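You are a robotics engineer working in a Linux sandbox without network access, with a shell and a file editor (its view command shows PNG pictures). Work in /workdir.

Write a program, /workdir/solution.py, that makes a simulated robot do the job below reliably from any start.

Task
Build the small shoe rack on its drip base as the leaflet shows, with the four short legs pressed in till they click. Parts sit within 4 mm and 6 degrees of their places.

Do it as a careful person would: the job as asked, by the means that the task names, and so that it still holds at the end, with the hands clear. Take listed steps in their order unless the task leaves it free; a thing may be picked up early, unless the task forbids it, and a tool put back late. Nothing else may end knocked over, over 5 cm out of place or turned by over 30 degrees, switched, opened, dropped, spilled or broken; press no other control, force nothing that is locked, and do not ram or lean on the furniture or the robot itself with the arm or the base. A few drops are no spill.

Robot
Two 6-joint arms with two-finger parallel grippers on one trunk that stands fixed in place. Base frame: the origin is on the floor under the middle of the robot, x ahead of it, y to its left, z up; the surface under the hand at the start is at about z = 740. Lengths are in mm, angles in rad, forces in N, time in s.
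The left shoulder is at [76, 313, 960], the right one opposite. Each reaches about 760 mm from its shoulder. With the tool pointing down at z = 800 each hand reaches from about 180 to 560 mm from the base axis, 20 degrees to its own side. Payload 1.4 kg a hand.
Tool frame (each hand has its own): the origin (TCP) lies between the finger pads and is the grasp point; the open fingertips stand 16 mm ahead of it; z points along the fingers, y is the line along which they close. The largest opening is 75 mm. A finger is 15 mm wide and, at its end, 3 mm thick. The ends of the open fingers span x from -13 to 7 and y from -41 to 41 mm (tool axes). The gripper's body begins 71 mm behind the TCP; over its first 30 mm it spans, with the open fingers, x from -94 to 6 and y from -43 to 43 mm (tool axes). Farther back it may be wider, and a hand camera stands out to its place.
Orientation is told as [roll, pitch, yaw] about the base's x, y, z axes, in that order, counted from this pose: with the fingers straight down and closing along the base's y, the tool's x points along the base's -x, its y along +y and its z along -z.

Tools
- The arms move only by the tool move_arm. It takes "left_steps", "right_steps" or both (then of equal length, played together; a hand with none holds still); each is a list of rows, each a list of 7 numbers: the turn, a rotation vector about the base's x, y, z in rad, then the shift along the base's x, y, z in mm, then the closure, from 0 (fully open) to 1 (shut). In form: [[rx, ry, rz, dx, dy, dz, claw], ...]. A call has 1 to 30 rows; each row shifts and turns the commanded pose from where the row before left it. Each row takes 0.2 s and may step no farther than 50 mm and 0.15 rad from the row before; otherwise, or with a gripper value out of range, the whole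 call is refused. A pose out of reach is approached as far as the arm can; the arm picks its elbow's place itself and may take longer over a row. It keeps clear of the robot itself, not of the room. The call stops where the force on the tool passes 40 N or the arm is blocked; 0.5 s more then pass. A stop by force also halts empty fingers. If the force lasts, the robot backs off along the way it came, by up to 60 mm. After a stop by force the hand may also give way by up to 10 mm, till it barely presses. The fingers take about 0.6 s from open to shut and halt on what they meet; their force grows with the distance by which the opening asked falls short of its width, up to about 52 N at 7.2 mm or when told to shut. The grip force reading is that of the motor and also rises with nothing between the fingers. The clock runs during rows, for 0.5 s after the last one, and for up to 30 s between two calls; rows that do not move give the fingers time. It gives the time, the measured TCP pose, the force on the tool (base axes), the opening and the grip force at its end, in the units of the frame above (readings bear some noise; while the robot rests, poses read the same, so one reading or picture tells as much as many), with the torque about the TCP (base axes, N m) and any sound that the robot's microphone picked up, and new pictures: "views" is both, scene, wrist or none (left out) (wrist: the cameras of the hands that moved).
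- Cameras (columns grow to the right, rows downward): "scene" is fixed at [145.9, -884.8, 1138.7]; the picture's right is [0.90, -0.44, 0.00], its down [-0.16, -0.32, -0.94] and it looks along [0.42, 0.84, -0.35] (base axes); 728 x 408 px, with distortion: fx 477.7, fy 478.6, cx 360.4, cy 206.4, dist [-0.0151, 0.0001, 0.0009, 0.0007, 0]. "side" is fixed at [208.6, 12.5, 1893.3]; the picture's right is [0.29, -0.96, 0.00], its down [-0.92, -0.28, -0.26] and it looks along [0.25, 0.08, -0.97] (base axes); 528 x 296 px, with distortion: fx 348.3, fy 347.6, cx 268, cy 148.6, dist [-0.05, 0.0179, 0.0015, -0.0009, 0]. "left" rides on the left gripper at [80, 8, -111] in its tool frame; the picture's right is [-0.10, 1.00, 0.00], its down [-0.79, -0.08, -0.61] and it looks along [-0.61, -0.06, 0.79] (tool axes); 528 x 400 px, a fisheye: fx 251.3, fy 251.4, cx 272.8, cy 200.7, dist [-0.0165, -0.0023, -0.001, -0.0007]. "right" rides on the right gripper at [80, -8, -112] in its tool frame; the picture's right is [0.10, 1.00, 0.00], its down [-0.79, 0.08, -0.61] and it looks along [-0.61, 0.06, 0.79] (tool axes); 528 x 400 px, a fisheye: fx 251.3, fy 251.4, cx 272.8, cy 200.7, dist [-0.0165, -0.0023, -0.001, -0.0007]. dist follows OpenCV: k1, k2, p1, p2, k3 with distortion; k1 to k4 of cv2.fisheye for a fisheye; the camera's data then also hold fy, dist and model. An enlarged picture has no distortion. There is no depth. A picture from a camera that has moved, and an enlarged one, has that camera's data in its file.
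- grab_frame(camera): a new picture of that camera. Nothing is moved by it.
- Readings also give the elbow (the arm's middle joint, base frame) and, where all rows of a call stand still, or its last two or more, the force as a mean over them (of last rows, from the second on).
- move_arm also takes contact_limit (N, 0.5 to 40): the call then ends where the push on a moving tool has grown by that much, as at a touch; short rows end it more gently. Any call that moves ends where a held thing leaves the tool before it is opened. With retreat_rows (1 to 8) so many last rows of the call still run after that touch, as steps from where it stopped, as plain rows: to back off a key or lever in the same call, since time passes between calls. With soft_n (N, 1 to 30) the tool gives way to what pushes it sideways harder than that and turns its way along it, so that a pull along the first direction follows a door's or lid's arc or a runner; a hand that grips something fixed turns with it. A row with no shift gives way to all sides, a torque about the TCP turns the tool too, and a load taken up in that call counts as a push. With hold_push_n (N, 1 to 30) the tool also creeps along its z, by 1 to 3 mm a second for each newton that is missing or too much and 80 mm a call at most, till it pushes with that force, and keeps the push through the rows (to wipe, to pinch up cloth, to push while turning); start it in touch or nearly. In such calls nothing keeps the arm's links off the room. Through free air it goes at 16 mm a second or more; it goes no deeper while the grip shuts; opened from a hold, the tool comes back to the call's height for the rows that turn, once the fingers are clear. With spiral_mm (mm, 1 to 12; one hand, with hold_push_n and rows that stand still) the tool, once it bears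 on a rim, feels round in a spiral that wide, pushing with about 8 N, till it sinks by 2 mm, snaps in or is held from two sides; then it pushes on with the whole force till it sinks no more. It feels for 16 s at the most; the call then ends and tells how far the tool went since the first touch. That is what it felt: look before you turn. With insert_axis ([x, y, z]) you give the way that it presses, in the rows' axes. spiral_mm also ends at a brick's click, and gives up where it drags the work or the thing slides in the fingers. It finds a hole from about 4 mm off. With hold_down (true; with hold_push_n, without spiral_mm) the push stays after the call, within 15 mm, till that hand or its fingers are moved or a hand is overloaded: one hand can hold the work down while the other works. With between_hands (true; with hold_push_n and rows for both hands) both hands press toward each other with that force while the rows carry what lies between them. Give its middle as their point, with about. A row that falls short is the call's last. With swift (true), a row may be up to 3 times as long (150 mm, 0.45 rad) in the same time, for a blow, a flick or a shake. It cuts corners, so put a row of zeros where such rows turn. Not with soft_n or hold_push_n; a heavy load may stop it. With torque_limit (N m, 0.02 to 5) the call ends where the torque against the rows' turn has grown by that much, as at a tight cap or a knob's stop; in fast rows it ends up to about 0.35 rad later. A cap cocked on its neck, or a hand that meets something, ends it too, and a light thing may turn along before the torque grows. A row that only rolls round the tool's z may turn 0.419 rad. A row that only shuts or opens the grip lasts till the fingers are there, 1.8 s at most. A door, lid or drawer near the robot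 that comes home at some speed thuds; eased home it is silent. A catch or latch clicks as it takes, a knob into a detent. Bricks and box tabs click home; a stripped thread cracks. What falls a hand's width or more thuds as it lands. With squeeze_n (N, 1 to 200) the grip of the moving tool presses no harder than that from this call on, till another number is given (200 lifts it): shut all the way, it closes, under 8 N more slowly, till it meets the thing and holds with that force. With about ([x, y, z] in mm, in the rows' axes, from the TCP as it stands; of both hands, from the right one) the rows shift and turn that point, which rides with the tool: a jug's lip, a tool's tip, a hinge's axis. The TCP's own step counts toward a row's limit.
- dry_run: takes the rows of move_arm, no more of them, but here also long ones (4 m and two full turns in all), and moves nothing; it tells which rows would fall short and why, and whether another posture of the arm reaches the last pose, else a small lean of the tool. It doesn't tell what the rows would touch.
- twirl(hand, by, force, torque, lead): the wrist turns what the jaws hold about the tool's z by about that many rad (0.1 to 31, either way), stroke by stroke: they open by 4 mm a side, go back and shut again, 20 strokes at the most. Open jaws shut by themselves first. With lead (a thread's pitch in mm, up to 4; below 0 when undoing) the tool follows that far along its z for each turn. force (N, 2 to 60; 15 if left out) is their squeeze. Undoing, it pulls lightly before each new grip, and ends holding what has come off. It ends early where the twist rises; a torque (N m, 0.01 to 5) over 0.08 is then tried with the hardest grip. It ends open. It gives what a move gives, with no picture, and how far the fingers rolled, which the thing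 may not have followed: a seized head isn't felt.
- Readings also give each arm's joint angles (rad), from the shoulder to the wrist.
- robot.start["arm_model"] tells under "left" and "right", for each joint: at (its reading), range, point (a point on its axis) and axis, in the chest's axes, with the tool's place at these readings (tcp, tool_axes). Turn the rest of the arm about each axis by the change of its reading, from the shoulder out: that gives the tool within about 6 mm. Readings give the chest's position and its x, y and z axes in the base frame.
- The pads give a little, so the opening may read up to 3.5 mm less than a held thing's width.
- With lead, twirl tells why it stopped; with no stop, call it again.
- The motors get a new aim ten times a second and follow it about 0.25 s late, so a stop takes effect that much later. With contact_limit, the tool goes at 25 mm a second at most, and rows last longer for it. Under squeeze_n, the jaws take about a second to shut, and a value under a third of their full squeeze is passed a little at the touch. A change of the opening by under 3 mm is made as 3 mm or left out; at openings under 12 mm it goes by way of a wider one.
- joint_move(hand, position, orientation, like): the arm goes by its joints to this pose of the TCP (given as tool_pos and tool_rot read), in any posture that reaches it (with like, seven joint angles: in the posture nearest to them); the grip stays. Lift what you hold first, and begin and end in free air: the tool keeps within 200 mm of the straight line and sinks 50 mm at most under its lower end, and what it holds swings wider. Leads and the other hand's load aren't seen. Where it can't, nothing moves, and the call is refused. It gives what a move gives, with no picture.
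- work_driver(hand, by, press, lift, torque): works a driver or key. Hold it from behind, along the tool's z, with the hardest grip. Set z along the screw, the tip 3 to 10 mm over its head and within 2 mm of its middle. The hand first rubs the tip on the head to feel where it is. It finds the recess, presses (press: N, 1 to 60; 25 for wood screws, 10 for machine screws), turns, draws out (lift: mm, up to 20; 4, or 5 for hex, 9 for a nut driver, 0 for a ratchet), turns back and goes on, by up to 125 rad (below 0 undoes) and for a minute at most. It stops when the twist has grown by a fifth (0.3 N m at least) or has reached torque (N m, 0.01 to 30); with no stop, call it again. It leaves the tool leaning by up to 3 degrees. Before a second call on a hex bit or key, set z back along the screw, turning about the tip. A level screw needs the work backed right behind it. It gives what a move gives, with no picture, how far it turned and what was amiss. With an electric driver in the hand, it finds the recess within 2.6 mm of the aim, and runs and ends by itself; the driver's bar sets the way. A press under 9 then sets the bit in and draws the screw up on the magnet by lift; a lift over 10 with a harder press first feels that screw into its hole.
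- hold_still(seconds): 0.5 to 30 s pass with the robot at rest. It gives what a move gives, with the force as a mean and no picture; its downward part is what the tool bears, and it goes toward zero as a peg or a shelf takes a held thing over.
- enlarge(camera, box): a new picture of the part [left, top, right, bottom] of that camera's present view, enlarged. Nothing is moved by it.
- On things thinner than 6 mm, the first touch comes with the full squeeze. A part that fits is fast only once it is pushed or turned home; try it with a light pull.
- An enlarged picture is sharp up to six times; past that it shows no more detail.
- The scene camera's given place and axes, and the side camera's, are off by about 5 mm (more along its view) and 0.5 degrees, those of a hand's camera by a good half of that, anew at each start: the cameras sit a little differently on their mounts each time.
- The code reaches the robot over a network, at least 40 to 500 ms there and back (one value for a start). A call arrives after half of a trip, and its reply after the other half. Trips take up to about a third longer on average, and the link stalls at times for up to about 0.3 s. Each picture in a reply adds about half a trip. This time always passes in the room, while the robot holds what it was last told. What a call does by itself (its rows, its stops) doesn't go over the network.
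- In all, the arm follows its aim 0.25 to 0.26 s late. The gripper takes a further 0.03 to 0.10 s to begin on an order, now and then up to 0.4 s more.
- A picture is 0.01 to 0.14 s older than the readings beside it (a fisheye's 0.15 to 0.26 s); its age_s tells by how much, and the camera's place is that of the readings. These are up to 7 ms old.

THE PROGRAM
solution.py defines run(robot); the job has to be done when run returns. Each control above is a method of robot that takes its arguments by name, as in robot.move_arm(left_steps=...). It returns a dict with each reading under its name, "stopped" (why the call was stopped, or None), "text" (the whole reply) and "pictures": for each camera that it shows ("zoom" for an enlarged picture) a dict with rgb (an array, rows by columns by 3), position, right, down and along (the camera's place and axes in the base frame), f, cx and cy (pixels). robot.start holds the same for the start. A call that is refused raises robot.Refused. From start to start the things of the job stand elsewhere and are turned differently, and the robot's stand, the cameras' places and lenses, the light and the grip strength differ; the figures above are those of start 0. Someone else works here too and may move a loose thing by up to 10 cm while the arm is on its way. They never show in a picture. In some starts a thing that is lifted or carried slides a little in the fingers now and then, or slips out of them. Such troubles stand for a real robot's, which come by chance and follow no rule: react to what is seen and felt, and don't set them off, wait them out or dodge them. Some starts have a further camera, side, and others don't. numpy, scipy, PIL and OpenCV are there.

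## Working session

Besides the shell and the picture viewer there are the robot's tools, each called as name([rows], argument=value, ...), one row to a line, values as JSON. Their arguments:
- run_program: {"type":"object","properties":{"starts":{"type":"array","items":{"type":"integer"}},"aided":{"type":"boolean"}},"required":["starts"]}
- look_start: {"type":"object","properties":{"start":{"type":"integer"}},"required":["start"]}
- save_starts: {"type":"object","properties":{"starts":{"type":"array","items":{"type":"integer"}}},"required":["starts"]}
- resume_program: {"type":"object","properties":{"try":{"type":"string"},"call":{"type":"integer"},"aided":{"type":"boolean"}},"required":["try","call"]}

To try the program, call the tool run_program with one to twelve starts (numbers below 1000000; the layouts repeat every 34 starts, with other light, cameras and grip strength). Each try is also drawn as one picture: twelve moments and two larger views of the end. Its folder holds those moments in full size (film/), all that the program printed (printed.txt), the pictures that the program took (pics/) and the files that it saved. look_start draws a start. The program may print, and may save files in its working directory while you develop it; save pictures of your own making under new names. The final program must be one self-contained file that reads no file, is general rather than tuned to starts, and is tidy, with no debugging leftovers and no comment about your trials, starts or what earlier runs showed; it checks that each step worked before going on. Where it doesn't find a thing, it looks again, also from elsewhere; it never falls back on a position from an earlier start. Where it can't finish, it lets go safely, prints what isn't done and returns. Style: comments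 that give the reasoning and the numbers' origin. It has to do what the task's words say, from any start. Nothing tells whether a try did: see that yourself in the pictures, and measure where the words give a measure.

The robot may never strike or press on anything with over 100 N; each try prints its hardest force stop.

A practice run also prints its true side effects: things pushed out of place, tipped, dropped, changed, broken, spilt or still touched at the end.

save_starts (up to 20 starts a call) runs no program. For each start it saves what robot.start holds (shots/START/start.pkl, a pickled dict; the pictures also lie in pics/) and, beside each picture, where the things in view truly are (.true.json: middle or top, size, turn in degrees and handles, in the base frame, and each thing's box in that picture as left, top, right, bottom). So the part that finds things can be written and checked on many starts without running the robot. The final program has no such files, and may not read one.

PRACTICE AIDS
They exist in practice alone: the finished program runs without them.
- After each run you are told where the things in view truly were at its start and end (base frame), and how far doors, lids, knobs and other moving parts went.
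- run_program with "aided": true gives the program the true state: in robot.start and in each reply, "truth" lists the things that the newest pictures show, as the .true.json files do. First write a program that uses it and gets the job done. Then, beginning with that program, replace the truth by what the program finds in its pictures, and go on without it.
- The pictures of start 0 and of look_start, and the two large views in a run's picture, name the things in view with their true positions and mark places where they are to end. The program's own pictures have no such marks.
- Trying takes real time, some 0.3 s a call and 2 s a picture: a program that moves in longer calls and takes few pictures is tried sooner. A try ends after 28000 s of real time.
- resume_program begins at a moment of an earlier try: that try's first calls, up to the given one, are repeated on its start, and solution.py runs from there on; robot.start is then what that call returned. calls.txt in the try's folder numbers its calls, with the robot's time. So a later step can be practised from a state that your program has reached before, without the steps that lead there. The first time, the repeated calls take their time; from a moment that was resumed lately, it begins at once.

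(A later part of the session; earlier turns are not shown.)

View /workdir/tmp/a.png

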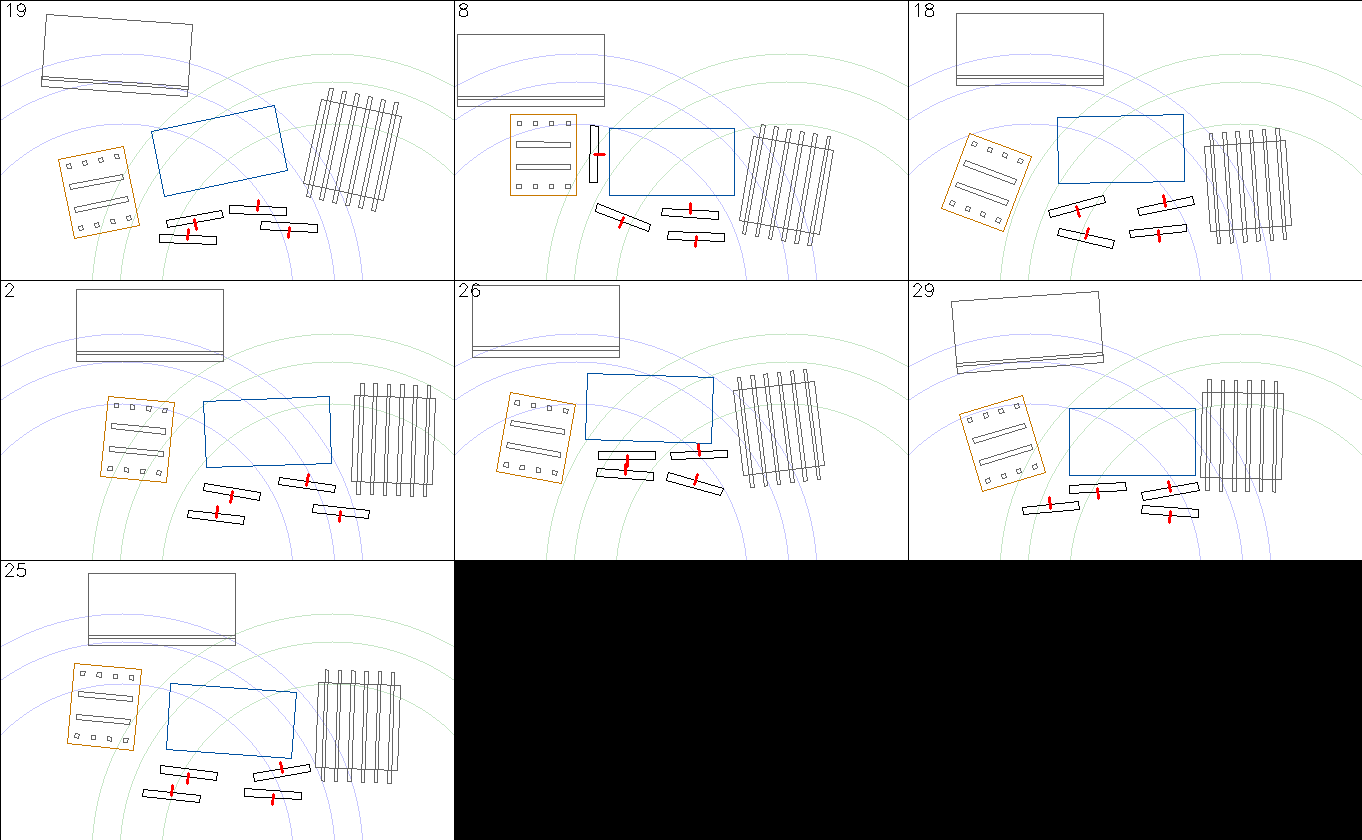

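```bash
cd /workdir && wc -l src/* && cat src/a_geom.py src/b_shapes.py
```

```text
   184 src/a_geom.py
   296 src/b_shapes.py
   528 src/c_vision.py
   241 src/d_arm.py
   251 src/e_plan.py
   520 src/f_scene.py
   562 src/g_job.py
  2582 total
import contextlib
import itertools

import cv2
import numpy as np
from scipy.sparse.csgraph import dijkstra
from scipy.spatial import ConvexHull
from scipy.spatial.distance import cdist
from scipy.spatial.transform import Rotation

# ------------------------------------------------------------------------------------------------
# Poses: 4 x 4 matrices, in mm and rad. A twist is a small change: [shift, turn] in a thing's axes.
# ------------------------------------------------------------------------------------------------
DEG = np.pi / 180
EX, EY, EZ = np.eye(3)
DOWN = np.diag([-1.0, 1.0, -1.0])  # the tool's axes with the fingers straight down
TABLE = 740.0                      # height of the table top, from the robot's description


def rot_x(a):
    return np.array([[1, 0, 0], [0, np.cos(a), -np.sin(a)], [0, np.sin(a), np.cos(a)]])


def rot_y(a):
    return np.array([[np.cos(a), 0, np.sin(a)], [0, 1, 0], [-np.sin(a), 0, np.cos(a)]])


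def rot_z(a):
    return np.array([[np.cos(a), -np.sin(a), 0], [np.sin(a), np.cos(a), 0], [0, 0, 1]])


def turn(vector):
    return Rotation.from_rotvec(np.array(vector, float)).as_matrix()


def turn_vector(R):
    return Rotation.from_matrix(R).as_rotvec()


def pose(R=None, p=None):
    T = np.eye(4)
    if R is not None:
        T[:3, :3] = R
    if p is not None:
        T[:3, 3] = p
    return T


def shift(x, y, z):
    return pose(p=[x, y, z])


def on_table(x, y, yaw):
    return pose(rot_z(yaw), [x, y, TABLE])


def inv(T):
    return pose(T[:3, :3].T, -T[:3, :3].T @ T[:3, 3])


def apply(T, points):
    return np.asarray(points, float) @ T[:3, :3].T + T[:3, 3]


def placed(poses, balls):
    """Balls (x, y, z, radius) given in a thing's axes, in the robot's axes for each of a stack of its poses."""
    middles = balls[:, :3] @ poses[:, :3, :3].transpose(0, 2, 1) + poses[:, None, :3, 3]
    return np.concatenate([middles, np.broadcast_to(balls[:, 3:], middles.shape[:2] + (1,))], 2)


def twist(v):
    return pose(turn(v[3:]), v[:3])


def untwist(T):
    return np.r_[T[:3, 3], turn_vector(T[:3, :3])]


def moved(T, v):
    """Poses shifted by v[:3] and turned by v[3:] about their own origins, both in the robot's axes."""
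    T = T.copy()
    T[..., :3, :3] = turn(v[..., 3:]) @ T[..., :3, :3]
    T[..., :3, 3] += v[..., :3]
    return T


def way(A, B):
    """The v for which moved(A, v) is B."""
    return np.r_[B[:3, 3] - A[:3, 3], turn_vector(B[:3, :3] @ A[:3, :3].T)]


def raised(T, height):
    return shift(0, 0, height) @ T


def norm(v):
    return np.sqrt(np.einsum("...i,...i", v, v))


def unit(v):
    v = np.asarray(v, float)
    return v / (norm(v)[..., None] + 1e-12)


def yaw_of(T):
    return np.arctan2(T[1, 0], T[0, 0])


def wrap(a, period=2 * np.pi):
    return (a + period / 2) % period - period / 2


def spread(x, y, z, rx, ry, rz):
    """Standard deviations of a twist, given in mm and degrees. A zero holds that part fixed."""
    return np.array([x, y, z, rx * DEG, ry * DEG, rz * DEG])


def aim(yaw, tilt, roll=0.0):
    """Tool axes: the fingers lean by tilt toward the heading yaw, and by roll across it."""
    return rot_z(yaw) @ rot_y(-tilt) @ rot_x(roll) @ DOWN


# ------------------------------------------------------------------------------------------------
# The arm. Link lengths and ranges are those of robot.start["arm_model"]. Joint order here: yaw,
# shoulder, elbow, wrist pitch, wrist yaw, roll, with the same signs on both arms.
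# ------------------------------------------------------------------------------------------------
SIDE = {"left": 1, "right": -1}
UPPER_ARM, FOREARM, FOREARM_RISE = 264.0, np.hypot(245, 60), np.arctan2(60, 245)
JOINT_AXES = 2, 1, 1, 1, 0, 2
JOINT_LOW = np.array([-2.58, -1.536, FOREARM_RISE + 0.25, -1.536, -1.536, -2.059])  # elbow kept bent
JOINT_HIGH = np.array([2.58, 2.059, 3.054, 1.536, 1.536, 2.059])


def arm_foot(side):
    return np.array([60.0, 300.0 * SIDE[side], 960.0])


def arm_frames(q, side):
    """Frames of the six joints and, last, of the tool, for one set of joint angles or a stack."""
    places = arm_foot(side), [20, 0, 0], [0, 0, UPPER_ARM], [245, 0, 60], [0, 0, -74], [0, 0, 0]
    angles, links = q - np.array([0, 0, 1, 1, 0, 0]) * np.pi / 2, []
    for k, (place, axis) in enumerate(zip(places, JOINT_AXES)):
        link, i, j = np.tile(shift(*place), angles.shape[:-1] + (1, 1)), (axis + 1) % 3, (axis + 2) % 3
        link[..., i, i] = link[..., j, j] = np.cos(angles[..., k])
        link[..., j, i], link[..., i, j] = np.sin(angles[..., k]), -np.sin(angles[..., k])
        links.append(link)
    return list(itertools.accumulate(links + [pose(DOWN, [-44, 0, -166.3])], np.matmul))


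def jacobian(frames):
    """The tool's shift and turn (rows) for one rad of each joint (columns)."""
    axes = np.stack([F[..., :3, k] for F, k in zip(frames, JOINT_AXES)], -1)
    levers = np.stack([frames[-1][..., :3, 3] - F[..., :3, 3] for F in frames[:6]], -1)
    return np.concatenate([np.cross(axes, levers, axis=-2), axes], -2)


def forward(q, side):
    return arm_frames(q, side)[-1]


def inverse(T, side):
    """Joint angles for one tool pose or a stack of them. Out of reach, the elbow comes out straight."""
    x, z = T[..., :3, 0], T[..., :3, 2]
    wrist = T[..., :3, 3] - 166.3 * z - 44 * x - arm_foot(side)
    yaw = np.arctan2(wrist[..., 1], wrist[..., 0])
    c, s = np.cos(yaw), np.sin(yaw)
    z_out, z_across = c * z[..., 0] + s * z[..., 1], c * z[..., 1] - s * z[..., 0]
    x_out, x_across = c * x[..., 0] + s * x[..., 1], c * x[..., 1] - s * x[..., 0]
    wrist_yaw = np.arcsin(np.clip(z_across, -1, 1))
    pitch = np.arctan2(-z_out, -z[..., 2])
    cp, sp = np.cos(pitch), np.sin(pitch)
    roll = np.arctan2(-np.cos(wrist_yaw) * x_across - np.sin(wrist_yaw) * (sp * x_out + cp * x[..., 2]),
                      sp * x[..., 2] - cp * x_out)
    out, up = np.hypot(wrist[..., 0], wrist[..., 1]) - 20 + 74 * sp, wrist[..., 2] + 74 * cp
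    bend = np.arccos(np.clip((out**2 + up**2 - UPPER_ARM**2 - FOREARM**2) / (2 * UPPER_ARM * FOREARM), -1, 1))
    shoulder = np.arctan2(out, up) - np.arctan2(FOREARM * np.sin(bend), UPPER_ARM + FOREARM * np.cos(bend))
    elbow = bend + FOREARM_RISE
    return np.stack([yaw, shoulder, elbow, pitch + np.pi - shoulder - elbow, wrist_yaw, roll], -1)


def read_pose(reply, side):
    roll, pitch, yaw = reply[side + "_tool_rot"]
    return pose(rot_z(yaw) @ rot_y(pitch) @ rot_x(roll) @ DOWN, reply[side + "_tool_pos"])


# ------------------------------------------------------------------------------------------------
# Shapes. Overall sizes are the parts' stated ones; the details were measured in enlarged pictures.
# ------------------------------------------------------------------------------------------------
SOCKET_X, SOCKET_Y = 155.0, 70.0   # sockets of the base, from its middle; bars and handles span 2 x 70
BOSS_TOP = 28.0
LEG, POST, PEG_R = 60.0, 130.0, 6.0
BAR_HEIGHT, POCKET_FLOOR, POCKET_PITCH = 44.0, 24.0, 40.0
ROD, ROD_R, ROD_PITCH = 317.0, 5.0, 38.0
HOOP_TOP, HOOP_R, HOOP_BEND, HOOP_PEG = 67.0, 7.3, 20.0, 24.0
HOLDER_TOP, HOLDER_FLOOR = 22.0, 6.0
HOLDER_ROWS = {"leg": -90.0, "post": 90.0, "handle": (-35.0, 30.0)}


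def pierces(low, high, rays, reach):
    """Whether rays from the origin enter the boxes from low to high within that reach."""
    enter = 0
    for k in range(3):
        a, b = low[..., k] / rays[..., k], high[..., k] / rays[..., k]
        enter, reach = np.maximum(enter, np.minimum(a, b)), np.minimum(reach, np.maximum(a, b))
    return enter < reach


class Shape:
    """A thing as sample points on its edges (to fit pictures) and as solids (to hide and to hit).

    A sample holds: place, direction of the edge, radius (0 for a sharp edge; else the place lies on
    the axis of a tube and the sign picks one of its two outlines), length in mm, weight.
    """

    def __init__(self):
        self.edges, self.tubes, self.boxes = np.zeros((0, 9)), np.zeros((0, 7)), np.zeros((0, 2, 3))

    def _add(self, places, directions, radius, length, weight):
        n = len(places)
        rows = np.c_[places, np.broadcast_to(directions, (n, 3)), np.tile([radius, length, weight], (n, 1))]
        self.edges = np.r_[self.edges, rows]

    def line(self, a, b, n, weight=1.0, radius=0.0):
        a, b = np.array(a, float), np.array(b, float)
        self._add(a + np.outer((np.arange(n) + 0.5) / n, b - a), unit(b - a), radius, norm(b - a) / n, weight)

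    def ring(self, middle, radius, n, weight=1.0, axes=(EX, EY)):
        t = np.arange(n) * 2 * np.pi / n
        self._add(np.array(middle) + radius * np.c_[np.cos(t), np.sin(t)] @ axes,
                  np.c_[-np.sin(t), np.cos(t)] @ axes, 0, 2 * np.pi * radius / n, weight)

    def tube(self, a, b, radius, n, weight=1.0, short=0.0):
        """The solid ends `short` before b, so that it doesn't hide the mouth of a socket there."""
        for sign in (1, -1):
            self.line(a, b, n, weight, sign * radius)
        self.tubes = np.r_[self.tubes, [np.r_[a, b - short * unit(np.subtract(b, a)), radius]]]

    def box(self, a, b):
        self.boxes = np.r_[self.boxes, [[np.minimum(a, b), np.maximum(a, b)]]]

    def finish(self, balls=()):
        """Adds the bounds, and balls (x, y, z, radius) that stand for the thing while it is carried."""
        ends = self.tubes[:, :6].reshape(-1, 2, 3)
        pad = self.tubes[:, None, 6:] * np.sqrt(1 - unit(ends[:, 1:] - ends[:, :1]) ** 2)
        corners = np.r_[ends - pad, ends + pad, self.boxes].reshape(-1, 3)
        self.low, self.high = corners.min(0), corners.max(0)
        self.balls = np.array([np.r_[a + (b - a) * along / norm(b - a), r] for (a, b), r in zip(ends, self.tubes[:, 6])
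                               for along in np.linspace(min(r, norm(b - a) / 2), max(norm(b - a) - r, norm(b - a) / 2),
                                                        1 + int(norm(b - a) / 12))] + list(balls))
        return self

    def outline(self, eye):
        """The samples' places as seen from eye: a tube's outline depends on the line of sight."""
        place, along, radius = self.edges[:, :3], self.edges[:, 3:6], self.edges[:, 6:7]
        out = eye - place
        out -= along * (out * along).sum(1, keepdims=True)
        sine = np.minimum(abs(radius) / (norm(out)[:, None] + 1e-9), 1)
        out = unit(out)
        return place + abs(radius) * sine * out + radius * np.sqrt(1 - sine**2) * np.cross(along, out)

    def hides(self, eye, points, skin=0.3):
        """Which points lie behind the solids, shrunk by skin so that they don't hide their own edges."""
        hidden = np.zeros(len(points), bool)
        reach, rays = norm(points - eye) - 0.8, unit(points - eye) + 1e-9
        near = pierces(self.low - eye, self.high - eye, rays, reach)
        if not near.any():
            return hidden
        reach, rays = reach[near, None], rays[near]
        hit = pierces(self.boxes[:, 0] + skin - eye, self.boxes[:, 1] - skin - eye, rays[:, None], reach).any(1)
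        axis, start = self.tubes[:, 3:6] - self.tubes[:, :3], eye - self.tubes[:, :3]
        length, axis = norm(axis), unit(axis)
        height, slope = (start * axis).sum(1), rays @ axis.T
        A, B = 1 - slope**2 + 1e-9, rays @ start.T - height * slope
        root = B * B - A * ((start**2).sum(1) - height**2 - (self.tubes[:, 6] - skin) ** 2)
        root = np.sqrt(np.maximum(root, 0))
        a, b = (skin - height) / slope, (length - skin - height) / slope
        enter, leave = np.maximum((-B - root) / A, np.minimum(a, b)), np.minimum((root - B) / A, np.maximum(a, b))
        hidden[near] = hit | (np.maximum(enter, 0) < np.minimum(leave, reach)).any(1)
        return hidden

    def distance(self, points):
        """Distance of each point from the solids; below zero inside."""
        q = np.maximum(self.boxes[:, 0] - points[:, None], points[:, None] - self.boxes[:, 1])
        to_boxes = norm(np.maximum(q, 0)) + np.minimum(q.max(2), 0)
        axis, start = self.tubes[:, 3:6] - self.tubes[:, :3], points[:, None] - self.tubes[:, :3]
        length, height = norm(axis), (start * unit(axis)).sum(2)
        out = np.sqrt(np.maximum((start**2).sum(2) - height**2, 0)) - self.tubes[:, 6]
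        over = np.maximum(-height, height - length)
        to_tubes = np.hypot(np.maximum(out, 0), np.maximum(over, 0)) + np.minimum(np.maximum(out, over), 0)
        return np.c_[to_boxes, to_tubes].min(1)


def base_shape(rim=14.0, wall=5.0, floor=8.0, inset=0.4, boss=12.0, hole=6.3, cone=7.9, sink=1.2):
    """Origin under the middle, x along the long side."""
    s, X, Y = Shape(), 180 - inset, 95 - inset
    s.box([-X, -Y, 0], [X, Y, floor])
    for k in (-1, 1):
        s.box([-X, k * Y, 0], [X, k * (Y - wall), rim - 1])
        s.box([k * X, -Y, 0], [k * (X - wall), Y, rim - 1])
        for d, z, weight in ((0, inset, 1), (0, rim, 1), (wall, rim, 0.3)):
            s.line([d - X, k * (Y - d), z], [X - d, k * (Y - d), z], 44, weight)
            s.line([k * (X - d), d - Y, z], [k * (X - d), Y - d, z], 26, weight)
        for y in (-SOCKET_Y, SOCKET_Y):
            x = k * SOCKET_X
            s.tube([x, y, floor], [x, y, BOSS_TOP], boss, 5, 0.6, short=3)
            s.ring([x, y, BOSS_TOP], boss, 20, 0.8)
            s.ring([x, y, BOSS_TOP], cone, 14, 0.3)
            s.ring([x, y, BOSS_TOP - sink], hole, 14)
    return s.finish()


def bar_shape(tube=11.0, half=11.0, end=62.0, under=12.3, teeth=36.5, wall_top=35.0, wall=-5.7, gap=5.4,
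              hole=6.6, sink=2.8, cone=9.3):
    """Origin under the middle, y along the bar; the three pockets open toward +x."""
    s, floor = Shape(), POCKET_FLOOR
    for y in (-SOCKET_Y, SOCKET_Y):
        s.tube([0, y, 0], [0, y, BAR_HEIGHT], tube, 12, short=4)
        s.ring([0, y, 0], tube, 20)
        s.ring([0, y, BAR_HEIGHT], tube, 20)
        s.ring([0, y, BAR_HEIGHT], cone, 14, 0.2)
        s.ring([0, y, BAR_HEIGHT - sink], hole, 14, 0.8)
    s.box([-half, -end, under], [half, end, floor])
    s.box([-half, -end, floor], [wall, end, wall_top])
    for x, z in ((half, under), (-half, under), (-half, wall_top)):
        s.line([x, -end, z], [x, end, z], 26)
    sides = [-end]
    for y in (-POCKET_PITCH, 0, POCKET_PITCH):
        sides += [y - gap, y + gap]
        for x, z in ((half, floor), (wall, wall_top)):
            s.line([x, y - gap, z], [x, y + gap, z], 3, 0.6)
        for k in (-gap, gap):
            s.line([half, y + k, floor], [half, y + k, teeth - 2], 3, 0.5)
            s.line([half, y + k, teeth - 2], [wall, y + k, teeth - 2], 4, 0.5)
    sides.append(end)
    for a, b in zip(sides[::2], sides[1::2]):  # the teeth between the pockets, with 2 mm chamfers
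        s.box([wall, a, floor], [half, b, teeth - 2])
        s.box([wall, a + 2, floor], [half, b - 2, teeth])
        s.line([half, a + 2, teeth], [half, b - 2, teeth], 5)
    return s.finish([[0, y, floor, 13] for y in np.linspace(-52, 52, 9)])


def peg_shape(length):
    """A leg or a post: origin at the lower end, z along it. Its ends have 1 mm chamfers."""
    s = Shape()
    s.tube([0, 0, 0.5], [0, 0, length - 0.5], PEG_R, int(length / 3))
    for z in (0.5, length - 0.5):
        s.ring([0, 0, z], PEG_R - 0.1, 16, 2)
    return s.finish()


def rod_shape():
    """Origin in the middle, y along it."""
    s = Shape()
    s.tube([0, -ROD / 2, 0], [0, ROD / 2, 0], ROD_R, 50)
    for k in (-1, 1):
        s.ring([0, k * (ROD / 2 - 0.4), 0], ROD_R - 0.1, 18, 3, axes=(EX, EZ))
    return s.finish()


def handle_shape():
    """Origin midway between the lower ends of its two pegs, y along the grip."""
    s, t = Shape(), np.linspace(0, np.pi / 2, 7)
    for k in (-1, 1):
        y = k * SOCKET_Y
        s.tube([0, y, 0.5], [0, y, HOOP_PEG], PEG_R, 8)
        s.ring([0, y, 0.5], PEG_R - 0.1, 14)
        s.ring([0, y, HOOP_PEG], HOOP_R, 10, 0.3)
        s.tube([0, y, HOOP_PEG], [0, y, HOOP_TOP - HOOP_BEND], HOOP_R, 7)
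        bend = np.c_[0 * t, y - k * HOOP_BEND * (1 - np.cos(t)), HOOP_TOP - HOOP_BEND * (1 - np.sin(t))]
        for a, b in zip(bend, bend[1:]):
            s.tube(a, b, HOOP_R, 1)
    s.tube([0, HOOP_BEND - SOCKET_Y, HOOP_TOP], [0, SOCKET_Y - HOOP_BEND, HOOP_TOP], HOOP_R, 24)
    return s.finish()


def holder_shape(X=115.0, Y=95.0):
    """The wooden block with legs, handles and posts. Origin under the middle, +x toward the posts."""
    s = Shape()
    s.box([-X, -Y, 0], [X, Y, HOLDER_TOP])
    for k in (-1, 1):
        for z, weight in ((0, 0.4), (HOLDER_TOP, 0.8)):
            s.line([-X, k * Y, z], [X, k * Y, z], 30, weight)
            s.line([k * X, -Y, z], [k * X, Y, z], 26, weight)
    return s.finish()


def card_shape(left=310.3, right=-109.7, low=-46.0, high=256.0, w=64.8, h=34.0):
    """The leaflet's A3 card, facing -x. The origin is the middle of its dark picture, 2 w wide and 2 h high."""
    s = Shape()
    s.box([0, right, low], [10, left, high])
    for y, z, n in (((left, right), (low, high), 30), ((w, -w), (-h, h), 14)):
        for k in (0, 1):
            s.line([0, y[k], z[0]], [0, y[k], z[1]], n, 0.6)
            s.line([0, y[0], z[k]], [0, y[1], z[k]], n, 0.6)
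    return s.finish()


def block_shape(*boxes):
    """Room that the hands keep out of; it has no edges to fit."""
    s = Shape()
    for low, high in boxes:
        s.box(low, high)
    return s.finish()


# One finger as cross-sections in the tool's axes: z, least x, most x, thickness from the pad outward.
FINGER = np.array([[16.5, -1.8, 5.2, 3.45], [0, -17.5, 5.5, 6.2], [-11, -24.1, 6, 7.7], [-20, -29.7, 6, 11.35],
                   [-40, -43.4, 6, 19.7], [-55, -68, 6, 25.5], [-63, -88, 6, 28]])
# The camera in the tool's axes, as the start's pictures report it.
MOUNT = {"left": pose(turn([-0.4965, -0.5477, 1.6016]), [80.0, 7.8, -111.8]),
         "right": pose(turn([-0.5336, -0.4839, 1.4154]), [80.0, -7.8, -111.8])}


def finger_sections(z):
    return [np.interp(-z, -FINGER[:, 0], FINGER[:, k]) for k in (1, 2, 3)]


class HandShape(Shape):
    """The gripper at a given opening, in the tool's axes. Its edges are the fingers' outlines."""

    def __init__(self, opening):
        super().__init__()
        self.half = opening / 2
        for k in (-1, 1):
            z, back, front, thick = FINGER[:5].T
            outer, inner = np.c_[front, k * (self.half + thick), z], np.c_[back, k * self.half + 0 * z, z]
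            for chain in (outer, inner):
                for a, b in zip(chain, chain[1:]):
                    self.line(a, b, int(norm(b - a) / 2))
            self.line(outer[0], outer[0] * [1, 0, 1] + [0, k * self.half, 0], 4, 3)

    def hides(self, eye, points, skin=1.5):
        """Rays are tried against the cross-sections, grown by skin, and against the body behind them."""
        z = np.r_[np.arange(17.5, -62, -3.5), -64, -72, -82, -94, -104]
        back, front, thick = finger_sections(z)
        share = (z - eye[2]) / (points[:, 2:] - eye[2] + 1e-9)
        x, y = eye[0] + share * (points[:, :1] - eye[0]), abs(eye[1] + share * (points[:, 1:2] - eye[1]))
        finger = (x > back - skin) & (y > self.half - skin) & (y < self.half + thick + skin)
        body = (z < -63) & (x > -96) & (y < max(self.half + 30, 48))
        return ((finger | body) & (x < front + skin) & (share > 0) & (share < 1)).any(1)


class Balls:
    """An arm as the other arm's camera sees it."""

    def __init__(self, balls):
        self.middles, self.radii = balls[:, :3], balls[:, 3] + 2.5  # closes the gaps between the balls

    def hides(self, eye, points):
        along = unit(points - eye) @ (self.middles - eye).T
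        beside = ((self.middles - eye) ** 2).sum(1) - along**2
        return ((beside < self.radii**2) & (along > 0) & (along < norm(points - eye)[:, None] + self.radii)).any(1)


def hand_balls(opening):
    """The fingers, the gripper's body, the camera on its stick and the wrist as balls: x, y, z, radius."""
    balls = []
    for z in (13.5, 8, 2, -5, -13, -22, -33, -45, -56):
        back, front, thick = finger_sections(z)
        r = max(thick / 2, 3.0)
        for x in np.linspace(back + r, front - r, 2 if z > 0 else 3):
            balls += [[x, k * (opening + thick) / 2, z, r] for k in (-1, 1)]
    balls += [[-78, k * (opening / 2 + 14), -60, 13] for k in (-1, 1)]
    balls += [[x, y, -80, 19] for x in (-78, -44, -10) for y in (-32, 0, 32)]
    balls += [[x, 0, -122, 8] for x in (10, 30, 50, 66)] + [[87, k * 5, -120, 18] for k in (-1, 1)]
    return np.array(balls + [[-44, 0, -122, 38], [-44, 0, -166, 44]], float)


UPPER_ARM_BALLS = np.array([[0, 0, 0, 55], [0, 0, 70, 42], [0, 0, 130, 42], [0, 0, 195, 42]], float)
FOREARM_BALLS = np.array([[0, 0, 0, 52], [60, 0, 55, 42], [120, 0, 60, 40], [180, 0, 60, 40], [245, 0, 60, 50]], float)
WRIST_BALLS = np.array([[46, 0, -74, 38], [78, 0, -74, 39], [42, 0, -30, 36]], float)  # the motor that stands out there
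LINKS = len(UPPER_ARM_BALLS) + len(FOREARM_BALLS) + len(WRIST_BALLS)
SHAPES = {"base": base_shape(), "bar": bar_shape(), "leg": peg_shape(LEG), "post": peg_shape(POST),
          "rod": rod_shape(), "handle": handle_shape(), "holder": holder_shape(), "card": card_shape(),
          "rack": block_shape(([-180, -95, 0], [180, 95, 280])),  # the room that it takes up in the end
          "leaflet": block_shape(([-20, -110, 0], [185, 310, 5])),  # the foot on which the card leans back
          # the rods' rest: two notched cross-bars on a spine, with y along the rods
          "rest": block_shape(([-116, 98, 0], [116, 122, 19]), ([-116, -122, 0], [116, -98, 19]),
                              ([-12, -110, 0], [12, 110, 8]))}
WIDTH = {"base": 24.0, "bar": 22.0, "leg": 12.0, "post": 12.0, "rod": 10.0, "handle": 14.6}  # where they are gripped
```

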